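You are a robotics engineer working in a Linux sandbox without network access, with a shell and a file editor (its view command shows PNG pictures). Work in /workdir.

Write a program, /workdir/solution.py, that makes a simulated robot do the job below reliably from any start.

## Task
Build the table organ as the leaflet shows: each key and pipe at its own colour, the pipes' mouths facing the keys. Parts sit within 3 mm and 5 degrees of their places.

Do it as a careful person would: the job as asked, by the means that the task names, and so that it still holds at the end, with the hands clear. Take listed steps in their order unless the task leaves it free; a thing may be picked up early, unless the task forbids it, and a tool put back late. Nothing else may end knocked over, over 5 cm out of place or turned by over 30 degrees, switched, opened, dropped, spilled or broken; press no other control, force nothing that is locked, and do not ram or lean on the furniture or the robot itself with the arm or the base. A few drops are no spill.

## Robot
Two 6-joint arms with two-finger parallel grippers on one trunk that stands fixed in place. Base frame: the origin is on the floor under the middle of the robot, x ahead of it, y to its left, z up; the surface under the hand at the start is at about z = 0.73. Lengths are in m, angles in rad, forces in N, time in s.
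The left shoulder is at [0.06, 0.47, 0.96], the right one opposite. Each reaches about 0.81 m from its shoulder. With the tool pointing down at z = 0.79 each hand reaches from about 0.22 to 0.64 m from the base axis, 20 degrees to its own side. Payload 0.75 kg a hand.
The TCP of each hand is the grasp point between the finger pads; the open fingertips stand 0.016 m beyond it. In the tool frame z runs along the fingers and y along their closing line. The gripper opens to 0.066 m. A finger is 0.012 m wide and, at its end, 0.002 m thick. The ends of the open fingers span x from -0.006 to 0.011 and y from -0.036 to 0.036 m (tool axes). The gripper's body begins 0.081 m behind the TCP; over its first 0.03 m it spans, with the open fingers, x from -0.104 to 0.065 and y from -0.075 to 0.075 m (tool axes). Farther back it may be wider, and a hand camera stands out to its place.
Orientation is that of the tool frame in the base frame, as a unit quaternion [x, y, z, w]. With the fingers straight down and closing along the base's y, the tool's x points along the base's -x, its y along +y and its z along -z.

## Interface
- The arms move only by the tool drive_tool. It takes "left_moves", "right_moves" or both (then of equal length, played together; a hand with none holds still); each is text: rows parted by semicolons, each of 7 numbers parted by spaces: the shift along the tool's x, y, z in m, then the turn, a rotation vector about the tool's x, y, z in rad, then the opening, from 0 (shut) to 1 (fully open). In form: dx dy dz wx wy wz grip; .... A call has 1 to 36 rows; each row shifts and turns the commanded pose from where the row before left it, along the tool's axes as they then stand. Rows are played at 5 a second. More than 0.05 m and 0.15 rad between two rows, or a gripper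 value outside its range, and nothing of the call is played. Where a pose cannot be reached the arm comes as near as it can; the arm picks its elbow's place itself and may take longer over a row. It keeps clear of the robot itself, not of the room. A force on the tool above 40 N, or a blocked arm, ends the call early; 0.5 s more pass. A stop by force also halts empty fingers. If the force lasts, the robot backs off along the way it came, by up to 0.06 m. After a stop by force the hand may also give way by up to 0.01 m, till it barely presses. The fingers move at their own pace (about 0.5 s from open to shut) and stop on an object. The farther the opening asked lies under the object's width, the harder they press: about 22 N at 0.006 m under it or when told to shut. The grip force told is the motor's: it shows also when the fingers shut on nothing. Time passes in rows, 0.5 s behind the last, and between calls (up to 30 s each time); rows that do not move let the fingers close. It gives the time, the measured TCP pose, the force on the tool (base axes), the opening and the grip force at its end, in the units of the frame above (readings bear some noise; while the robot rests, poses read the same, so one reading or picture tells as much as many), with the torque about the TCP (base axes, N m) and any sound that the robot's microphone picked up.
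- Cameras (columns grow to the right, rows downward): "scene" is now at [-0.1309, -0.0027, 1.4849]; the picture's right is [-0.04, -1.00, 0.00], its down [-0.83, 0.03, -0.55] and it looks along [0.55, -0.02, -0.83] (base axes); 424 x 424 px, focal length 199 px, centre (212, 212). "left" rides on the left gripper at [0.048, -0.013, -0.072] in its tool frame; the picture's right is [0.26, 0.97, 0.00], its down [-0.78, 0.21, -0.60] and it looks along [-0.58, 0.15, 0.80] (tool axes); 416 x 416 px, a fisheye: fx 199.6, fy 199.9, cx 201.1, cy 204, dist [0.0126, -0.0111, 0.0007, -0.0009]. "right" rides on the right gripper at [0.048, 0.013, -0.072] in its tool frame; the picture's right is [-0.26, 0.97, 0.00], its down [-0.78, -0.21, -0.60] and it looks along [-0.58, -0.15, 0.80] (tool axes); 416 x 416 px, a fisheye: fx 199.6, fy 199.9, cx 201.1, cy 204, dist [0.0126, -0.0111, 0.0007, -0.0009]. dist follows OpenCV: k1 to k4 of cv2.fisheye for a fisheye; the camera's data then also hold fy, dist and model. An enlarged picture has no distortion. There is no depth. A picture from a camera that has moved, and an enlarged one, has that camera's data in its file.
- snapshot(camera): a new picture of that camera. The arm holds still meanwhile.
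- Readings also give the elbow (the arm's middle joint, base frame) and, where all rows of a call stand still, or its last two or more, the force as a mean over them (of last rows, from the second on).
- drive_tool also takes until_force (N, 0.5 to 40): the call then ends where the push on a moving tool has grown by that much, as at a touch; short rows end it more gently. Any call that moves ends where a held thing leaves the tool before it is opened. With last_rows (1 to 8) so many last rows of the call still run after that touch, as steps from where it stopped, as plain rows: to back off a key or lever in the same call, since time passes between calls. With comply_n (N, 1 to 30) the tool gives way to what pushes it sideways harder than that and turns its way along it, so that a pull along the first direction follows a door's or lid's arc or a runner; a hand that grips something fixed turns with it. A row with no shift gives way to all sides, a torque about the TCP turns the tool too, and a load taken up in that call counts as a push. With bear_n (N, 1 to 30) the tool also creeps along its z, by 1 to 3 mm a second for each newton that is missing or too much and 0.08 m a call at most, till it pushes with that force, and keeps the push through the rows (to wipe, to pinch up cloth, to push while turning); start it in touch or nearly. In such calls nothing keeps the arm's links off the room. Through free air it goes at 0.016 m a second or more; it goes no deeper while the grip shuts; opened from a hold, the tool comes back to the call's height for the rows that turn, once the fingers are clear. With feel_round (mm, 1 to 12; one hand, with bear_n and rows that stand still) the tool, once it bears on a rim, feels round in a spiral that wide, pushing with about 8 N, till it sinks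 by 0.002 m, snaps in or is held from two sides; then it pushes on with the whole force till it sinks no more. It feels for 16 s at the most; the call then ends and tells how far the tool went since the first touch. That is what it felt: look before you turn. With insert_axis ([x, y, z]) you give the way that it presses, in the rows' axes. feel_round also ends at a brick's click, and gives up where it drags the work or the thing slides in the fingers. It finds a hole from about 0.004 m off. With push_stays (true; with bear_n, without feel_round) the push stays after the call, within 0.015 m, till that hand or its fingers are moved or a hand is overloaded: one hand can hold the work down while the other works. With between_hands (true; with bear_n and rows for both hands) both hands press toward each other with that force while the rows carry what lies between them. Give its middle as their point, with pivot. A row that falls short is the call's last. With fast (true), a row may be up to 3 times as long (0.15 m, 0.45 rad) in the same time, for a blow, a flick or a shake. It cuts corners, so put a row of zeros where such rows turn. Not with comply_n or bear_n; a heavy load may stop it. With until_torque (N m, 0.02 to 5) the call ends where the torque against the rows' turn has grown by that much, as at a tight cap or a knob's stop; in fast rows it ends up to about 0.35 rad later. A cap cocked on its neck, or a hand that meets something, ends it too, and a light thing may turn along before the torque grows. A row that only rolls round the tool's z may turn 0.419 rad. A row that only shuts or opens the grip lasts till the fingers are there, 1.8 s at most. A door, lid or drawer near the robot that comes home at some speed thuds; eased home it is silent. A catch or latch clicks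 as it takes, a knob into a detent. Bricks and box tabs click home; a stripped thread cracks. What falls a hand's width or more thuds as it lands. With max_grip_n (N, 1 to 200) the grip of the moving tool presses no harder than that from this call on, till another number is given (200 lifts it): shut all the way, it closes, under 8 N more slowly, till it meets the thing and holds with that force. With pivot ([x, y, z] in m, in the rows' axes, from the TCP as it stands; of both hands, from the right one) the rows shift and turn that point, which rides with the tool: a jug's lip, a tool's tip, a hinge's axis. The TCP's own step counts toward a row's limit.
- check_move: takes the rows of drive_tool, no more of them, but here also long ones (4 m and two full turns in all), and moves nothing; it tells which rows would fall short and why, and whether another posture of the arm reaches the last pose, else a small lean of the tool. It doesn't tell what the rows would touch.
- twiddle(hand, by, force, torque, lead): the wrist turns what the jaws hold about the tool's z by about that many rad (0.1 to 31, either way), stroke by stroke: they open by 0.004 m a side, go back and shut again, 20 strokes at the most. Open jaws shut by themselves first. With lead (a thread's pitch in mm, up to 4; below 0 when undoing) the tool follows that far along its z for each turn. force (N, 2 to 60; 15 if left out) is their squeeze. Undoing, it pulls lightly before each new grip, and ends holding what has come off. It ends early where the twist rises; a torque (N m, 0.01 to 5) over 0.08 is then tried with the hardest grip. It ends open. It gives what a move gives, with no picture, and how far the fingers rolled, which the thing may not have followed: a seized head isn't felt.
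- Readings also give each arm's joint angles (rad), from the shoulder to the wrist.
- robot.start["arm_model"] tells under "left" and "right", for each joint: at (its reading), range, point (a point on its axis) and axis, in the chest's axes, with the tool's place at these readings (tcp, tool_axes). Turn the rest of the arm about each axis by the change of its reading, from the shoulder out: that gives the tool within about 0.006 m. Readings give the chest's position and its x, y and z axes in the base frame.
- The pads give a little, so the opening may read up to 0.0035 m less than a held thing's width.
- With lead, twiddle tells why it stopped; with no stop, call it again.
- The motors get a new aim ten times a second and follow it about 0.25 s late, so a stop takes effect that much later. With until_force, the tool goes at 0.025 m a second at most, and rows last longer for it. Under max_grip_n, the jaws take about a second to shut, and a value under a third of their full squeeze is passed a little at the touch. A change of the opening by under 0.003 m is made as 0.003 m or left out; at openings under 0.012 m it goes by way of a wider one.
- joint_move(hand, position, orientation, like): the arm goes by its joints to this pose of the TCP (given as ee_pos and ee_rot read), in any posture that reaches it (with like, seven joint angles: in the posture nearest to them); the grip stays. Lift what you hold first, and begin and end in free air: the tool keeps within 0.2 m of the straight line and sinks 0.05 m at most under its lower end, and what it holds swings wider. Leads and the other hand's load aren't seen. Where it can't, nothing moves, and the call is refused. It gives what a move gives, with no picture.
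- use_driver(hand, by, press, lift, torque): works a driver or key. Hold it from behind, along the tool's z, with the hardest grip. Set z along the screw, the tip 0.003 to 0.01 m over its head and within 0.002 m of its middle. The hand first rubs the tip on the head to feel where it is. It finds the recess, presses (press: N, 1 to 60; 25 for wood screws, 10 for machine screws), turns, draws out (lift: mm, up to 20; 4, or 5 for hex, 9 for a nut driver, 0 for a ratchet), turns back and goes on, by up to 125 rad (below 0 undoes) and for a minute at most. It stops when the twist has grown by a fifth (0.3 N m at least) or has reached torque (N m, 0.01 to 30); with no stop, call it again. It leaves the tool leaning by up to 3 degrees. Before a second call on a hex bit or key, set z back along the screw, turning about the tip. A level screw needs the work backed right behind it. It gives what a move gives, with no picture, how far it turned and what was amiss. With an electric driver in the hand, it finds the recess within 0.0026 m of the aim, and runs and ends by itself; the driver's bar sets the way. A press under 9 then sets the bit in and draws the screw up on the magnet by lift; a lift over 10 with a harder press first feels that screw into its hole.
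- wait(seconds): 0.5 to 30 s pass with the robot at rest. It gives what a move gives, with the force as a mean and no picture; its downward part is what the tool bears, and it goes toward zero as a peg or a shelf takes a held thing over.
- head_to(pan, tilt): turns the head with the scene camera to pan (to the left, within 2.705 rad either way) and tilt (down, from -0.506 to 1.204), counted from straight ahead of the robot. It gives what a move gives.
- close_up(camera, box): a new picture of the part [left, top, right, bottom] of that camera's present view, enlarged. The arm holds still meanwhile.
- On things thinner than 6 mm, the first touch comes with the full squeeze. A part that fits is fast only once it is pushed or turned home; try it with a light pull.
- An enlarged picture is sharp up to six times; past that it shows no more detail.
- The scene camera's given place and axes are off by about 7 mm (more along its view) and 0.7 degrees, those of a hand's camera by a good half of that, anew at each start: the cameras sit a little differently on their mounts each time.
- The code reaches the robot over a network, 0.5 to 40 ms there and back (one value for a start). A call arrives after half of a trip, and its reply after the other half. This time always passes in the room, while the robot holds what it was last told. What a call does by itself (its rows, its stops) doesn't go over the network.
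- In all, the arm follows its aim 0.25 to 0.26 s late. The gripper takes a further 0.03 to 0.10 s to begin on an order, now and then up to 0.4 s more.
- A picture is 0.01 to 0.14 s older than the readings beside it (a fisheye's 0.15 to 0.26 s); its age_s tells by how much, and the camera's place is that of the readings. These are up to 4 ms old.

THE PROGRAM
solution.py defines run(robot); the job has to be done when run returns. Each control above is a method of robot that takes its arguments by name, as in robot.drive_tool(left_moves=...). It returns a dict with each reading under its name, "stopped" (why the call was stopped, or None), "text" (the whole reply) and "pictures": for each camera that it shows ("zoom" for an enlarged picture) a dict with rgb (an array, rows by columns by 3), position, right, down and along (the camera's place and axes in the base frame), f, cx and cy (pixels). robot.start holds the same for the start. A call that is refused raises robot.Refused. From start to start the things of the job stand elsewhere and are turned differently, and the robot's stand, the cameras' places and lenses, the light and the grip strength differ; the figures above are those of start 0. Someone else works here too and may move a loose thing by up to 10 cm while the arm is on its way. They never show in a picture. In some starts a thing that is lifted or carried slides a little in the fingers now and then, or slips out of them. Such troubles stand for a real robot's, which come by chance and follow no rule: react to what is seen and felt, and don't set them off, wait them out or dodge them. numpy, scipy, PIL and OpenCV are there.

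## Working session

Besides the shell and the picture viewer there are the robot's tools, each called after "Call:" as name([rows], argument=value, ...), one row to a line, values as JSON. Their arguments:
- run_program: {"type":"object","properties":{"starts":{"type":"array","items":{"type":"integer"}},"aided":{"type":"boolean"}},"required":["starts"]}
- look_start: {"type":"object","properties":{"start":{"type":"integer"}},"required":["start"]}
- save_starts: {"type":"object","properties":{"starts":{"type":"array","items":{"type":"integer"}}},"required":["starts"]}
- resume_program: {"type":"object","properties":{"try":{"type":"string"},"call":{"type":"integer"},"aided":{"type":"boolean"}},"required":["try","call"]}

Start 0 reads:
t: 0.0
left_ee_pos: [0.3208, 0.148, 1.0371]
left_ee_rot: [0.002, 1.0, 0.006, -0.004]
left_contact_force: [0.5, -0.6, 0.4]
left_ft_torque: [-0.01, -0.01, -0.01]
left_gripper_width: 0.066
left_grasp_force: 0.1
left_joint angles: [0.89, 0.197, 0.0, 1.391, 0.0, 1.567, 0.885]
left_elbow: [0.1338, 0.379, 1.242]
right_ee_pos: [0.3237, -0.1405, 1.0494]
right_ee_rot: [-0.002, 1.0, -0.006, -0.005]
right_contact_force: [0.3, 1.0, 0.7]
right_ft_torque: [-0.02, 0.02, 0.01]
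right_gripper_width: 0.066
right_grasp_force: 0.0
right_joint angles: [0.895, 0.225, 0.0, 1.312, 0.002, 1.62, 0.892]
right_elbow: [0.1381, -0.3719, 1.2391]
chest position: [0.0, 0.0001, 0.96]
chest axes: [[1.0, 0.0, 0.0], [0.0, 1.0, 0.0], [0.0, 0.0, 1.0]]
head pan, tilt: [-0.035, 0.988]
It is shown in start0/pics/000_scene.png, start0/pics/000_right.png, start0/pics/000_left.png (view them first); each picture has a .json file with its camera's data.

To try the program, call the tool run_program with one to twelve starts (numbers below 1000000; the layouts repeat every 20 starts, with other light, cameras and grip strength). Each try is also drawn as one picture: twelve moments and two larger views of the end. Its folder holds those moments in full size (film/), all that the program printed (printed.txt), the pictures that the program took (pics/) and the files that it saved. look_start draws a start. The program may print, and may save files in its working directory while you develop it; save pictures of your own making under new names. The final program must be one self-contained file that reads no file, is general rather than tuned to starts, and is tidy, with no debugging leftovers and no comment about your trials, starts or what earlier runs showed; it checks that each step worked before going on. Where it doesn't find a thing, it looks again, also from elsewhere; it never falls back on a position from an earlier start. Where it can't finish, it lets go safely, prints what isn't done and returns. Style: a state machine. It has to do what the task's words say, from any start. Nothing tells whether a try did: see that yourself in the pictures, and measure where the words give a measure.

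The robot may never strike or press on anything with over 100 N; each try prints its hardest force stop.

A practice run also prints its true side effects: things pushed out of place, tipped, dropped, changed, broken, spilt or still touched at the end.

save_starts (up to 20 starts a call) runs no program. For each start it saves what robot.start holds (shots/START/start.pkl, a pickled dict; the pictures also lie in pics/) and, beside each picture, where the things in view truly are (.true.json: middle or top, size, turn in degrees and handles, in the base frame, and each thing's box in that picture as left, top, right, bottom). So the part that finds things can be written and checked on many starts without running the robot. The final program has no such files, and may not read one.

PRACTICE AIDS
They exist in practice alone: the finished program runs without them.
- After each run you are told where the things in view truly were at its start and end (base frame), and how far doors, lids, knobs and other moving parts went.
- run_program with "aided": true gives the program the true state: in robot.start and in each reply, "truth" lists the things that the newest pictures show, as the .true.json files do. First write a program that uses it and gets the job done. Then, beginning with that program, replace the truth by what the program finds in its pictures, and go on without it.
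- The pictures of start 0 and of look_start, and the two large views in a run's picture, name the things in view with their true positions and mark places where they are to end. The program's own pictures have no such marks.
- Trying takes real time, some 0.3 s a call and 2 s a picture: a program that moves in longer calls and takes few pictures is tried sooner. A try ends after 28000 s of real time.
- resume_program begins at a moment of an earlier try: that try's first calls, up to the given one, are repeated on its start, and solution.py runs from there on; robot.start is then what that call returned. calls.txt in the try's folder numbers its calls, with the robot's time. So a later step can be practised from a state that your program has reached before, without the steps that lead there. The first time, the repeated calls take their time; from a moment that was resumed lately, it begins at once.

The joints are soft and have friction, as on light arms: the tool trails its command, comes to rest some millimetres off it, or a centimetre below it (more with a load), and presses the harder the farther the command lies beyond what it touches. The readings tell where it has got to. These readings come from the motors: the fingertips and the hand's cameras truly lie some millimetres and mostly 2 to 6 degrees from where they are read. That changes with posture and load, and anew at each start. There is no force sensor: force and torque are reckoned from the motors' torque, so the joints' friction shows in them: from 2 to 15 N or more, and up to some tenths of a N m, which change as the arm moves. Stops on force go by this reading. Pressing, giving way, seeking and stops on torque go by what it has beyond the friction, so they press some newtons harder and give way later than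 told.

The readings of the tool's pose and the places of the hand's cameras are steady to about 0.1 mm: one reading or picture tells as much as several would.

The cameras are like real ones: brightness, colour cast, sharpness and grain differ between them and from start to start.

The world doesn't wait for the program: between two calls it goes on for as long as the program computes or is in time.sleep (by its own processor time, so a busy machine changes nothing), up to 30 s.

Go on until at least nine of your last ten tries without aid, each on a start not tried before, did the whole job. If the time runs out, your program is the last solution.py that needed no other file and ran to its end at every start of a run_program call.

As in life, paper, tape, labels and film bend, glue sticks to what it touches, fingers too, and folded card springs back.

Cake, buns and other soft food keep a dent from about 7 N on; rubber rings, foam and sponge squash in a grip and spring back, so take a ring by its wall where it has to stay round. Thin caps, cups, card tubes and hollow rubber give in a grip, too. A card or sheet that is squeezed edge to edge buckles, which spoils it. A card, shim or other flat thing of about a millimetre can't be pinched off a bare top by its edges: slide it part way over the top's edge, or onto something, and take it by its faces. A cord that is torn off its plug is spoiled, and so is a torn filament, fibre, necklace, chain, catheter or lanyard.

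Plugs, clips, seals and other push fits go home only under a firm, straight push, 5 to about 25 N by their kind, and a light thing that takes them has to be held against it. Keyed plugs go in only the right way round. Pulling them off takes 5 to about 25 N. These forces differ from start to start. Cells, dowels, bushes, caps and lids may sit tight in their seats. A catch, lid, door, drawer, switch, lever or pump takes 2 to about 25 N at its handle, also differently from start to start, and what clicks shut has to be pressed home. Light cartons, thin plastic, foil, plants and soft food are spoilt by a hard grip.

```bash
cd /workdir; ls -laR . | head -50; cat start0/pics/*.json; nproc; free -g; python3 -c "import cv2, scipy, numpy; print(cv2.__version__, scipy.__version__, numpy.__version__)"; python3 --version; pip list 2>/dev/null
```

```text
.:
total 16
drwxr-xr-x  4 agent agent 4096 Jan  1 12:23 .
drwxr-xr-x 22 root  root  4096 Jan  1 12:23 ..
drwxr-xr-x  2 agent agent 4096 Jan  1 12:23 pics
drwxr-xr-x  3 agent agent 4096 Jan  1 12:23 start0

./pics:
total 8
drwxr-xr-x 2 agent agent 4096 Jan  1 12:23 .
drwxr-xr-x 4 agent agent 4096 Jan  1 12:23 ..

./start0:
total 12
drwxr-xr-x 3 agent agent 4096 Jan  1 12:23 .
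drwxr-xr-x 4 agent agent 4096 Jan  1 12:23 ..
drwxr-xr-x 2 agent agent 4096 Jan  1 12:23 pics

./start0/pics:
total 776
drwxr-xr-x 2 agent agent   4096 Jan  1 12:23 .
drwxr-xr-x 3 agent agent   4096 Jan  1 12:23 ..
-rw-r--r-- 1 agent agent    273 Jan  1  1970 000_left.json
-rw-r--r-- 1 agent agent 223745 Jan  1  1970 000_left.png
-rw-r--r-- 1 agent agent    278 Jan  1  1970 000_right.json
-rw-r--r-- 1 agent agent 289927 Jan  1  1970 000_right.png
-rw-r--r-- 1 agent agent    198 Jan  1  1970 000_scene.json
-rw-r--r-- 1 agent agent 255863 Jan  1  1970 000_scene.png
{"position": [0.2736, 0.1346, 1.1103], "right": [-0.2518, 0.9677, 0.0143], "down": [0.7821, 0.1948, 0.5919], "along": [0.57, 0.1602, -0.8059], "f": 199.6, "cx": 201.1, "cy": 204.0, "fy": 199.9, "dist": [0.0126, -0.0111, 0.0007, -0.0009], "model": "fisheye", "age_s": 0.231}{"position": [0.2759, -0.1277, 1.1218], "right": [0.2531, 0.9674, -0.0137], "down": [0.7825, -0.1963, 0.5909], "along": [0.5689, -0.1604, -0.8067], "f": 199.6, "cx": 201.1, "cy": 204.0, "fy": 199.9, "dist": [0.0126, -0.0111, 0.0007, -0.0009], "model": "fisheye", "age_s": 0.215}{"position": [-0.1309, -0.0027, 1.4849], "right": [-0.0355, -0.9994, 0.0], "down": [-0.8344, 0.0296, -0.5503], "along": [0.55, -0.0195, -0.8349], "f": 199.0, "cx": 212.0, "cy": 212.0, "age_s": 0.02}2
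               total        used        free      shared  buff/cache   available
Mem:               3           0           3           0           0           3
Swap:              0           0           0
4.12.0 1.16.1 2.3.5
Python 3.13.15
```

View /workdir/start0/pics/000_scene.png

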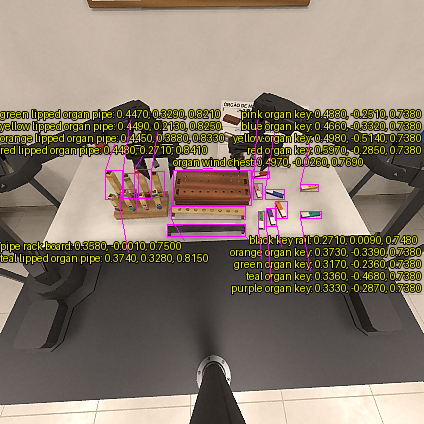

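View /workdir/start0/pics/000_right.png

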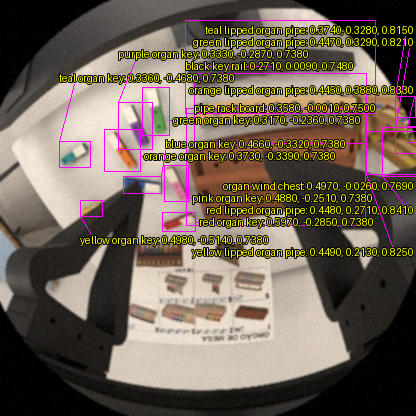

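View /workdir/start0/pics/000_left.png

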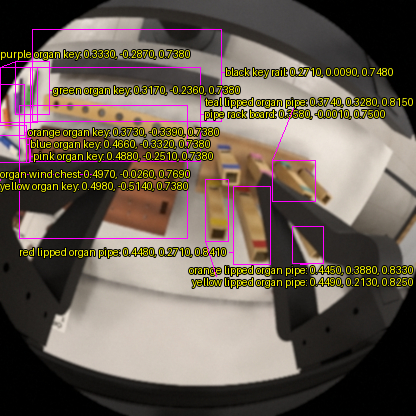

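Call:
save_starts(starts=[0,1,2,3,4,5,6,7,8,9,10,11,12,13,14,15,16,17,18,19])

```text
shots/0: start.pkl, pics/000_scene.true.json, pics/000_right.true.json, pics/000_left.true.json
shots/1: start.pkl, pics/000_scene.true.json, pics/000_right.true.json, pics/000_left.true.json
shots/2: start.pkl, pics/000_scene.true.json, pics/000_right.true.json, pics/000_left.true.json
shots/3: start.pkl, pics/000_scene.true.json, pics/000_right.true.json, pics/000_left.true.json
shots/4: start.pkl, pics/000_scene.true.json, pics/000_right.true.json, pics/000_left.true.json
shots/5: start.pkl, pics/000_scene.true.json, pics/000_right.true.json, pics/000_left.true.json
shots/6: start.pkl, pics/000_scene.true.json, pics/000_right.true.json, pics/000_left.true.json
shots/7: start.pkl, pics/000_scene.true.json, pics/000_right.true.json, pics/000_left.true.json
shots/8: start.pkl, pics/000_scene.true.json, pics/000_right.true.json, pics/000_left.true.json
shots/9: start.pkl, pics/000_scene.true.json, pics/000_right.true.json, pics/000_left.true.json
shots/10: start.pkl, pics/000_scene.true.json, pics/000_right.true.json, pics/000_left.true.json
shots/11: start.pkl, pics/000_scene.true.json, pics/000_right.true.json, pics/000_left.true.json
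shots/12: start.pkl, pics/000_scene.true.json, pics/000_right.true.json, pics/000_left.true.json
shots/13: start.pkl, pics/000_scene.true.json, pics/000_right.true.json, pics/000_left.true.json
shots/14: start.pkl, pics/000_scene.true.json, pics/000_right.true.json, pics/000_left.true.json
shots/15: start.pkl, pics/000_scene.true.json, pics/000_right.true.json, pics/000_left.true.json
shots/16: start.pkl, pics/000_scene.true.json, pics/000_right.true.json, pics/000_left.true.json
shots/17: start.pkl, pics/000_scene.true.json, pics/000_right.true.json, pics/000_left.true.json
shots/18: start.pkl, pics/000_scene.true.json, pics/000_right.true.json, pics/000_left.true.json
shots/19: start.pkl, pics/000_scene.true.json, pics/000_right.true.json, pics/000_left.true.json
```

Call:
look_start(start=1)

```text
t: 0.0
left_ee_pos: [0.3458, 0.0694, 0.9816]
left_ee_rot: [0.003, 1.0, 0.007, -0.004]
left_contact_force: [0.3, -1.2, 0.3]
left_ft_torque: [0.0, 0.0, 0.0]
left_gripper_width: 0.0661
left_grasp_force: 0.1
left_joint angles: [0.951, 0.499, 0.0, 1.117, 0.0, 1.543, 0.946]
left_elbow: [0.1741, 0.3099, 1.1951]
right_ee_pos: [0.3659, -0.2, 1.0209]
right_ee_rot: [-0.002, 1.0, -0.005, -0.005]
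right_contact_force: [0.1, 0.3, -0.5]
right_ft_torque: [-0.02, -0.02, 0.01]
right_gripper_width: 0.0661
right_grasp_force: 0.0
right_joint angles: [0.723, 0.18, 0.0, 1.471, 0.0, 1.506, 0.717]
right_elbow: [0.144, -0.3961, 1.2448]
chest position: [0.0001, 0.0001, 0.96]
chest axes: [[1.0, -0.0002, 0.0], [0.0002, 1.0, 0.0], [0.0, 0.0, 1.0]]
head pan, tilt: [-0.019, 1.04]
pictures: runs/002_start1/pics/000_scene.png, runs/002_start1/pics/000_right.png, runs/002_start1/pics/000_left.png
```

```bash
cd /workdir; ls -R shots/0 runs; cat shots/0/pics/000_scene.true.json; python3 -c "
import pickle
s=pickle.load(open('shots/0/start.pkl','rb'))
for k,v in s.items():
    if k=='pictures':
        for c,p in v.items(): print(c,{a:(b.shape if a=='rgb' else b) for a,b in p.items()})
    else: print(k,':',v)
"
```

```text
runs:
002_start1

runs/002_start1:
pics

runs/002_start1/pics:
000_left.json
000_left.png
000_right.json
000_right.png
000_scene.json
000_scene.png

shots/0:
pics
start.pkl

shots/0/pics:
000_left.json
000_left.png
000_left.true.json
000_right.json
000_right.png
000_right.true.json
000_scene.json
000_scene.png
000_scene.true.json
{"time_s": 0.0, "things": [{"name": "organ wind chest", "centre": [0.497, -0.026, 0.769], "size": [0.35, 0.17, 0.078], "yaw": 87.0, "tilt": 0, "foot_top_z": [0.73, 0.808], "box": [173, 170, 251, 205]}, {"name": "black key rail", "centre": [0.271, 0.009, 0.748], "size": [0.328, 0.032, 0.037], "yaw": -91.0, "tilt": 0, "foot_top_z": [0.73, 0.767], "box": [167, 224, 245, 236]}, {"name": "pipe rack board", "centre": [0.358, -0.001, 0.75], "size": [0.328, 0.032, 0.04], "yaw": -95.0, "tilt": 0, "foot_top_z": [0.73, 0.77], "box": [171, 206, 245, 219]}, {"name": "red organ key", "centre": [0.597, -0.285, 0.738], "size": [0.02, 0.088, 0.016], "yaw":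 -168.0, "tilt": 0, "foot_top_z": [0.73, 0.746], "box": [252, 171, 269, 178]}, {"name": "orange organ key", "centre": [0.373, -0.339, 0.738], "size": [0.02, 0.088, 0.016], "yaw": -80.0, "tilt": 0, "foot_top_z": [0.73, 0.746], "box": [275, 201, 287, 218]}, {"name": "yellow organ key", "centre": [0.498, -0.514, 0.738], "size": [0.02, 0.088, 0.016], "yaw": -172.0, "tilt": 0, "foot_top_z": [0.73, 0.746], "box": [300, 184, 318, 191]}, {"name": "green organ key", "centre": [0.317, -0.236, 0.738], "size": [0.02, 0.088, 0.016], "yaw": -97.0, "tilt": 0, "foot_top_z": [0.73, 0.746], "box": [258, 211, 264, 229]}, {"name": "teal organ key", "centre": [0.336, -0.468, 0.738], "size": [0.02, 0.088, 0.016], "yaw": -174.0, "tilt": 0, "foot_top_z": [0.73, 0.746], "box": [300, 211, 321, 218]}, {"name": "blue organ key", "centre": [0.466, -0.332, 0.738], "size": [0.02, 0.088, 0.016], "yaw": 154.0, "tilt": 0, "foot_top_z": [0.73, 0.746], "box": [265, 189, 284, 199]}, {"name": "purple organ key", "centre": [0.333, -0.287, 0.738], "size": [0.02, 0.088, 0.016], "yaw": -88.0, "tilt": 0, "foot_top_z": [0.73, 0.746], "box": [266, 208, 276, 226]}, {"name": "pink organ key", "centre": [0.488, -0.251, 0.738], "size": [0.02, 0.088, 0.016], "yaw": -85.0, "tilt": 0, "foot_top_z": [0.73, 0.746], "box": [253, 183, 262, 199]}, {"name": "red lipped organ pipe", "centre": [0.448, 0.271, 0.841], "size": [0.026, 0.029, 0.21], "yaw": -81.0, "tilt": 0, "foot_top_z": [0.736, 0.946], "box": [134, 169, 151, 198]}, {"name": "orange lipped organ pipe", "centre": [0.445, 0.388, 0.833], "size": [0.025, 0.028, 0.193], "yaw": -103.0, "tilt": 0, "foot_top_z": [0.736, 0.929], "box": [105, 170, 123, 199]}, {"name": "yellow lipped organ pipe", "centre": [0.449, 0.213, 0.825], "size": [0.024, 0.027, 0.178], "yaw": -84.0, "tilt":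 0, "foot_top_z": [0.736, 0.914], "box": [151, 171, 164, 197]}, {"name": "green lipped organ pipe", "centre": [0.447, 0.329, 0.821], "size": [0.024, 0.027, 0.171], "yaw": -69.0, "tilt": 0, "foot_top_z": [0.736, 0.907], "box": [122, 173, 138, 198]}, {"name": "teal lipped organ pipe", "centre": [0.374, 0.328, 0.815], "size": [0.023, 0.026, 0.158], "yaw": -95.0, "tilt": 0, "foot_top_z": [0.736, 0.894], "box": [120, 189, 136, 211]}]}stopped : None
text : t: 0.0
left_ee_pos: [0.3208, 0.148, 1.0371]
left_ee_rot: [0.002, 1.0, 0.006, -0.004]
left_contact_force: [0.5, -0.6, 0.4]
left_ft_torque: [-0.01, -0.01, -0.01]
left_gripper_width: 0.066
left_grasp_force: 0.1
left_joint angles: [0.89, 0.197, 0.0, 1.391, 0.0, 1.567, 0.885]
left_elbow: [0.1338, 0.379, 1.242]
right_ee_pos: [0.3237, -0.1405, 1.0494]
right_ee_rot: [-0.002, 1.0, -0.006, -0.005]
right_contact_force: [0.3, 1.0, 0.7]
right_ft_torque: [-0.02, 0.02, 0.01]
right_gripper_width: 0.066
right_grasp_force: 0.0
right_joint angles: [0.895, 0.225, 0.0, 1.312, 0.002, 1.62, 0.892]
right_elbow: [0.1381, -0.3719, 1.2391]
chest position: [0.0, 0.0001, 0.96]
chest axes: [[1.0, 0.0, 0.0], [0.0, 1.0, 0.0], [0.0, 0.0, 1.0]]
head pan, tilt: [-0.035, 0.988]
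t : 0.0
left_ee_pos : [0.3208, 0.148, 1.0371]
left_ee_rot : [0.002, 1.0, 0.006, -0.004]
left_contact_force : [0.5, -0.6, 0.4]
left_ft_torque : [-0.01, -0.01, -0.01]
left_gripper_width : 0.066
left_grasp_force : 0.1
left_joint angles : [0.89, 0.197, 0.0, 1.391, 0.0, 1.567, 0.885]
left_elbow : [0.1338, 0.379, 1.242]
right_ee_pos : [0.3237, -0.1405, 1.0494]
right_ee_rot : [-0.002, 1.0, -0.006, -0.005]
right_contact_force : [0.3, 1.0, 0.7]
right_ft_torque : [-0.02, 0.02, 0.01]
right_gripper_width : 0.066
right_grasp_force : 0.0
right_joint angles : [0.895, 0.225, 0.0, 1.312, 0.002, 1.62, 0.892]
right_elbow : [0.1381, -0.3719, 1.2391]
chest position : [0.0, 0.0001, 0.96]
chest axes : [[1.0, 0.0, 0.0], [0.0, 1.0, 0.0], [0.0, 0.0, 1.0]]
head pan, tilt : [-0.035, 0.988]
scene {'position': array([-0.1309, -0.0027,  1.4849]), 'right': array([-0.0355, -0.9994,  0.    ]), 'down': array([-0.8344,  0.0296, -0.5503]), 'along': array([ 0.55  , -0.0195, -0.8349]), 'f': 199.0, 'cx': 212.0, 'cy': 212.0, 'age_s': 0.02, 'rgb': (424, 424, 3)}
right {'position': array([ 0.2759, -0.1277,  1.1218]), 'right': array([ 0.2531,  0.9674, -0.0137]), 'down': array([ 0.7825, -0.1963,  0.5909]), 'along': array([ 0.5689, -0.1604, -0.8067]), 'f': 199.6, 'cx': 201.1, 'cy': 204.0, 'fy': 199.9, 'dist': array([ 0.0126, -0.0111,  0.0007, -0.0009]), 'model': 'fisheye', 'age_s': 0.215, 'rgb': (416, 416, 3)}
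left {'position': array([0.2736, 0.1346, 1.1103]), 'right': array([-0.2518,  0.9677,  0.0143]), 'down': array([0.7821, 0.1948, 0.5919]), 'along': array([ 0.57  ,  0.1602, -0.8059]), 'f': 199.6, 'cx': 201.1, 'cy': 204.0, 'fy': 199.9, 'dist': array([ 0.0126, -0.0111,  0.0007, -0.0009]), 'model': 'fisheye', 'age_s': 0.231, 'rgb': (416, 416, 3)}
arm_model : {'left': {'at': [0.89047, 0.19792, 0.0, 1.39103, -0.00017, 1.568, 0.88575], 'range': [[-3.05433, 3.05433], [-1.81514, 1.22173], [0.0, 0.0], [0.03491, 3.10669], [-3.05433, 3.05433], [-1.8326, 2.19911], [-3.05433, 3.05433]], 'point': [[0.06, 0.47, -0.048], [0.06, 0.47, 0.0], [0.06, 0.47, 0.0], [0.1338, 0.3788, 0.2824], [0.2596, 0.2233, 0.2788], [0.3225, 0.1456, 0.277], [0.3215, 0.1469, 0.1722]], 'axis': [[0.0, 0.0, -1.0], [0.7773, 0.6291, 0.0], [0.0, 0.0, 0.0], [0.7773, 0.6291, 0.0], [-0.629, 0.7772, 0.0182], [0.7773, 0.6291, 0.0001], [0.0096, -0.012, 0.9999]], 'slides': [False, False, False, False, False, False, False], 'tcp': [0.3207, 0.148, 0.0773], 'tool_axes': [[-1.0, 0.0039, 0.0088], [0.004, 0.9999, 0.012], [-0.0088, 0.012, -0.9999]]}, 'right': {'at': [0.89553, 0.22585, 0.0, 1.31231, 0.00087, 1.61932, 0.89134], 'range': [[-3.05433, 3.05433], [-1.81514, 1.22173], [0.0, 0.0], [0.03491, 3.10669], [-3.05433, 3.05433], [-1.8326, 2.19911], [-3.05433, 3.05433]], 'point': [[0.06, -0.47, -0.0481], [0.06, -0.47, 0.0], [0.06, -0.47, 0.0], [0.1383, -0.3723, 0.279], [0.2633, -0.2162, 0.2856], [0.3257, -0.1382, 0.2888], [0.3246, -0.1395, 0.1841]], 'axis': [[0.0, 0.0, 1.0], [-0.7805, 0.6252, 0.0], [0.0, 0.0, 0.0], [-0.7805, 0.6252, 0.0], [0.6248, 0.7801, 0.0326], [-0.7805, 0.6251, 0.0009], [-0.0107, -0.0119, -0.9999]], 'slides': [False, False, False, False, False, False, False], 'tcp': [0.3237, -0.1406, 0.0891], 'tool_axes': [[-0.9999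, -0.0034, 0.0099], [-0.0035, 0.9999, -0.0119], [-0.0099, -0.0119, -0.9999]]}}
```

View /workdir/runs/002_start1/pics/000_scene.png

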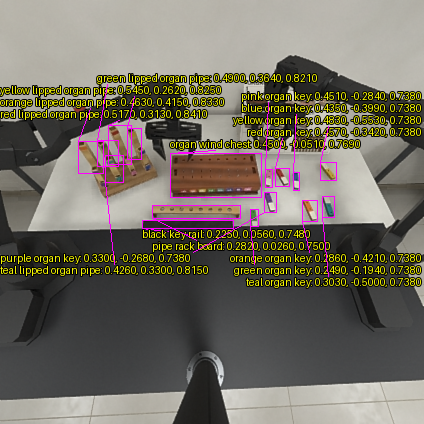

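```bash
cd /workdir; cat > solution.py <<'EOF'
import numpy as np
from scipy.spatial.transform import Rotation as Rot
from PIL import Image
def run(robot):
    s = robot.start
    r = robot.joint_move(hand='left', position=[0.25,0.62,1.05], orientation=[0,1,0,0])
    r = robot.joint_move(hand='right', position=[0.25,-0.62,1.05], orientation=[0,1,0,0])
    print(r['text'])
    r = robot.head_to(pan=0.0, tilt=0.85)
    print(r['text'])
    r = robot.snapshot(camera='scene')
    print(r['text'])
    for box in ([100,130,330,300],[215,150,285,220],[165,180,255,270],[95,170,175,250],[240,180,330,270]):
        r = robot.close_up(camera='scene', box=box)
        print(r['text'])
        print({k:(v.shape if k=='rgb' else v) for k,v in r['pictures']['zoom'].items()})
EOF
```

```text
(no output)
```

Call:
run_program(starts=[0], aided=true)

```text
start 0: the program ran to its end; ended at 6 s after 9 calls; force stops 0; side effects: none; picture: runs/003_start0/film.png
truly, at the start (base frame, m): organ wind chest middle [0.497, -0.026, 0.769], turned 87.0 degrees; black key rail middle [0.271, 0.009, 0.748], turned -91.0 degrees; pipe rack board middle [0.358, -0.001, 0.75], turned -95.0 degrees; red organ key middle [0.597, -0.285, 0.738], turned -168.0 degrees; orange organ key middle [0.373, -0.339, 0.738], turned -80.0 degrees; yellow organ key middle [0.498, -0.514, 0.738], turned -172.0 degrees; green organ key middle [0.317, -0.236, 0.738], turned -97.0 degrees; teal organ key middle [0.336, -0.468, 0.738], turned -174.0 degrees; blue organ key middle [0.466, -0.332, 0.738], turned 154.0 degrees; purple organ key middle [0.333, -0.287, 0.738], turned -88.0 degrees; pink organ key middle [0.488, -0.251, 0.738], turned -85.0 degrees; red lipped organ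 pipe middle [0.448, 0.271, 0.841], turned -81.0 degrees; orange lipped organ pipe middle [0.445, 0.388, 0.833], turned -103.0 degrees; yellow lipped organ pipe middle [0.449, 0.213, 0.825], turned -84.0 degrees; green lipped organ pipe middle [0.447, 0.329, 0.821], turned -69.0 degrees; teal lipped organ pipe middle [0.374, 0.328, 0.815], turned -95.0 degrees
truly, at the end (base frame, m): organ wind chest middle [0.497, -0.026, 0.769], turned 87.0 degrees; black key rail middle [0.271, 0.009, 0.748], turned -91.0 degrees; pipe rack board middle [0.358, -0.001, 0.75], turned -95.0 degrees; red organ key middle [0.597, -0.285, 0.738], turned -168.0 degrees; orange organ key middle [0.373, -0.339, 0.738], turned -80.0 degrees; yellow organ key middle [0.498, -0.514, 0.738], turned -172.0 degrees; green organ key middle [0.317, -0.236, 0.738], turned -97.0 degrees; teal organ key middle [0.336, -0.468, 0.738], turned -174.0 degrees; blue organ key middle [0.466, -0.332, 0.738], turned 154.0 degrees; purple organ key middle [0.333, -0.287, 0.738], turned -88.0 degrees; pink organ key middle [0.488, -0.251, 0.738], turned -85.0 degrees; red lipped organ pipe middle [0.448, 0.271, 0.841], turned -81.0 degrees; orange lipped organ pipe middle [0.445, 0.388, 0.833], turned -103.0 degrees; yellow lipped organ pipe middle [0.449, 0.213, 0.825], turned -84.0 degrees; green lipped organ pipe middle [0.447, 0.329, 0.821], turned -69.0 degrees; teal lipped organ pipe middle [0.374, 0.328, 0.815], turned -95.0 degrees
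4358, 1.2611]
chest position: [0.0, 0.0001, 0.96]
chest axes: [[1.0, 0.0, 0.0], [0.0, 1.0, 0.0], [0.0, 0.0, 1.0]]
head pan, tilt: [-0.035, 0.988]
t: 6.0
left_ee_pos: [0.2498, 0.6198, 1.0456]
left_ee_rot: [-0.001, 1.0, -0.005, -0.007]
left_contact_force: [4.2, 2.3, 2.5]
left_ft_torque: [-0.1, 0.1, 0.01]
left_gripper_width: 0.066
left_grasp_force: 0.0
left_joint angles: [-0.667, -0.374, 0.0, 1.997, -0.002, 1.538, -0.667]
left_elbow: [0.018, 0.437, 1.2612]
right_ee_pos: [0.2505, -0.6189, 1.0461]
right_ee_rot: [-0.002, 1.0, 0.006, -0.005]
right_contact_force: [3.3, -3.0, 2.4]
right_ft_torque: [0.17, 0.13, -0.02]
right_gripper_width: 0.066
right_grasp_force: 0.0
right_joint angles: [-0.667, -0.375, 0.0, 1.997, 0.003, 1.536, -0.67]
right_elbow: [0.017, -0.4358, 1.2611]
chest position: [0.0, 0.0001, 0.96]
chest axes: [[1.0, 0.0, 0.0], [0.0, 1.0, 0.0], [0.0, 0.0, 1.0]]
head pan, tilt: [-0.002, 0.852]
taken
1.84 times; it has an f, cx and cy of its own
{'position': array([-1.2170e-01, -2.0000e-04,  1.4957e+00]), 'right': array([-0.0016, -1.    ,  0.    ]), 'down': array([-0.7523,  0.0012, -0.6589]), 'along': array([ 0.6589, -0.001 , -0.7523]), 'f': 366.9, 'cx': 206.5, 'cy': 206.5, 'age_s': 0.049, 'rgb': (424, 424, 3)}
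6.06 times; it has an f, cx and cy of its own
{'position': array([-1.2170e-01, -2.0000e-04,  1.4957e+00]), 'right': array([-0.0016, -1.    ,  0.    ]), 'down': array([-0.7523,  0.0012, -0.6589]), 'along': array([ 0.6589, -0.001 , -0.7523]), 'f': 1205.6, 'cx': -18.2, 'cy': 375.5, 'age_s': 0.036, 'rgb': (424, 424, 3)}
4.71 times; it has an f, cx and cy of its own
{'position': array([-1.2170e-01, -2.0000e-04,  1.4957e+00]), 'right': array([-0.0016, -1.    ,  0.    ]), 'down': array([-0.7523,  0.0012, -0.6589]), 'along': array([ 0.6589, -0.001 , -0.7523]), 'f': 937.7, 'cx': 221.4, 'cy': 150.8, 'age_s': 0.036, 'rgb': (424, 424, 3)}
5.30 times; it has an f, cx and cy of its own
{'position': array([-1.2170e-01, -2.0000e-04,  1.4957e+00]), 'right': array([-0.0016, -1.    ,  0.    ]), 'down': array([-0.7522,  0.0012, -0.6589]), 'along': array([ 0.6589, -0.001 , -0.7522]), 'f': 1054.9, 'cx': 620.1, 'cy': 222.6, 'age_s': 0.023, 'rgb': (424, 424, 3)}
4.71 times; it has an f, cx and cy of its own
{'position': array([-1.2170e-01, -2.0000e-04,  1.4957e+00]), 'right': array([-0.0016, -1.    ,  0.    ]), 'down': array([-0.7522,  0.0012, -0.6589]), 'along': array([ 0.6589, -0.001 , -0.7522]), 'f': 937.7, 'cx': -131.9, 'cy': 150.8, 'age_s': 0.043, 'rgb': (424, 424, 3)}
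```

```bash
cd /workdir; ls runs/003_start0 runs/003_start0/*; cat runs/003_start0/calls.txt
```

```text
runs/003_start0/calls.txt
runs/003_start0/film.png
runs/003_start0/printed.txt
runs/003_start0/solution.py

runs/003_start0:
calls.txt
film
film.png
pics
printed.txt
solution.py

runs/003_start0/film:
00_0s.png
01_0s.png
02_6s.png
03_6s.png
04_6s.png
05_6s.png
06_6s.png
07_6s.png
08_6s.png
09_6s.png
10_6s.png
11_6s.png

runs/003_start0/pics:
000_left.json
000_left.png
000_right.json
000_right.png
000_scene.json
000_scene.png
005_scene.json
005_scene.png
006_zoom.json
006_zoom.png
007_zoom.json
007_zoom.png
008_zoom.json
008_zoom.png
009_zoom.json
009_zoom.png
010_zoom.json
010_zoom.png
1 2.5 s joint_move
2 4.9 s joint_move
3 6.0 s head_to
4 6.0 s snapshot
5 6.0 s close_up
6 6.0 s close_up
7 6.0 s close_up
8 6.1 s close_up
9 6.1 s close_up
```

View /workdir/runs/003_start0/film.png

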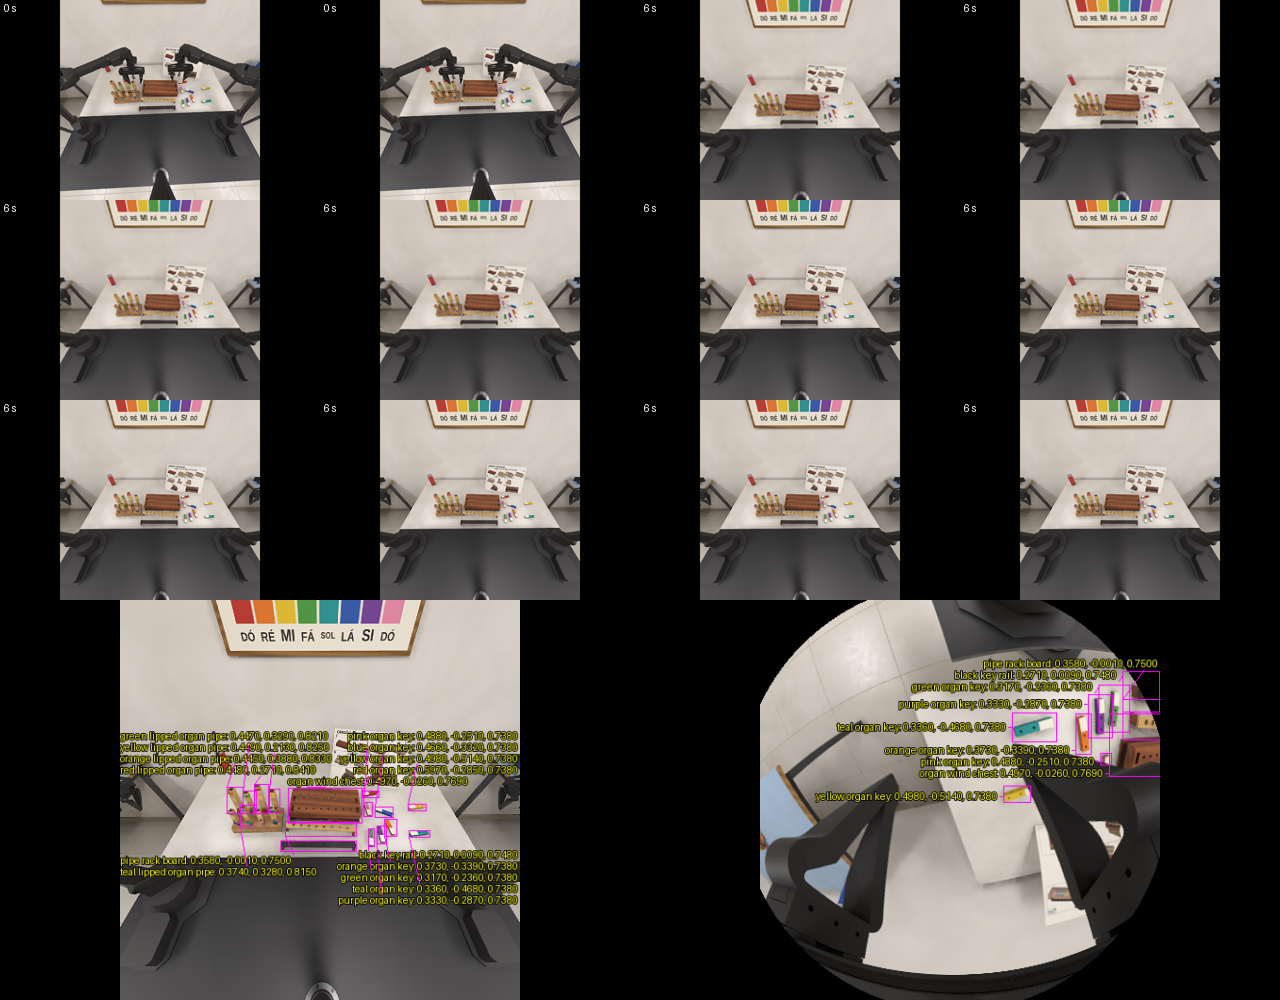

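```bash
cd /workdir; mkdir -p tmp; cat > mont.py <<'EOF'
import sys, cv2, numpy as np
def mont(out, files, cols=2, scale=1.5):
    ims=[cv2.imread(f) for f in files]
    h=int(424*scale)
    ims=[cv2.resize(i,(int(round(i.shape[1]*h/i.shape[0])),h),interpolation=cv2.INTER_CUBIC) for i in ims]
    w=max(i.shape[1] for i in ims)
    ims=[np.pad(i,((0,0),(0,w-i.shape[1]),(0,0))) for i in ims]
    for i,f in zip(ims,files): cv2.putText(i,f.split('/')[-1][:-4],(3,14),0,0.45,(0,255,255),1)
    while len(ims)%cols: ims.append(np.zeros_like(ims[0]))
    cv2.imwrite(out,np.vstack([np.hstack(ims[i:i+cols]) for i in range(0,len(ims),cols)]))
if __name__=='__main__':
    mont(sys.argv[1], sys.argv[4:], int(sys.argv[2]), float(sys.argv[3]))
EOF
python3 mont.py tmp/a.png 2 1.7 runs/003_start0/pics/00[789]_zoom.png runs/003_start0/pics/010_zoom.png
```

```text
(no output)
```

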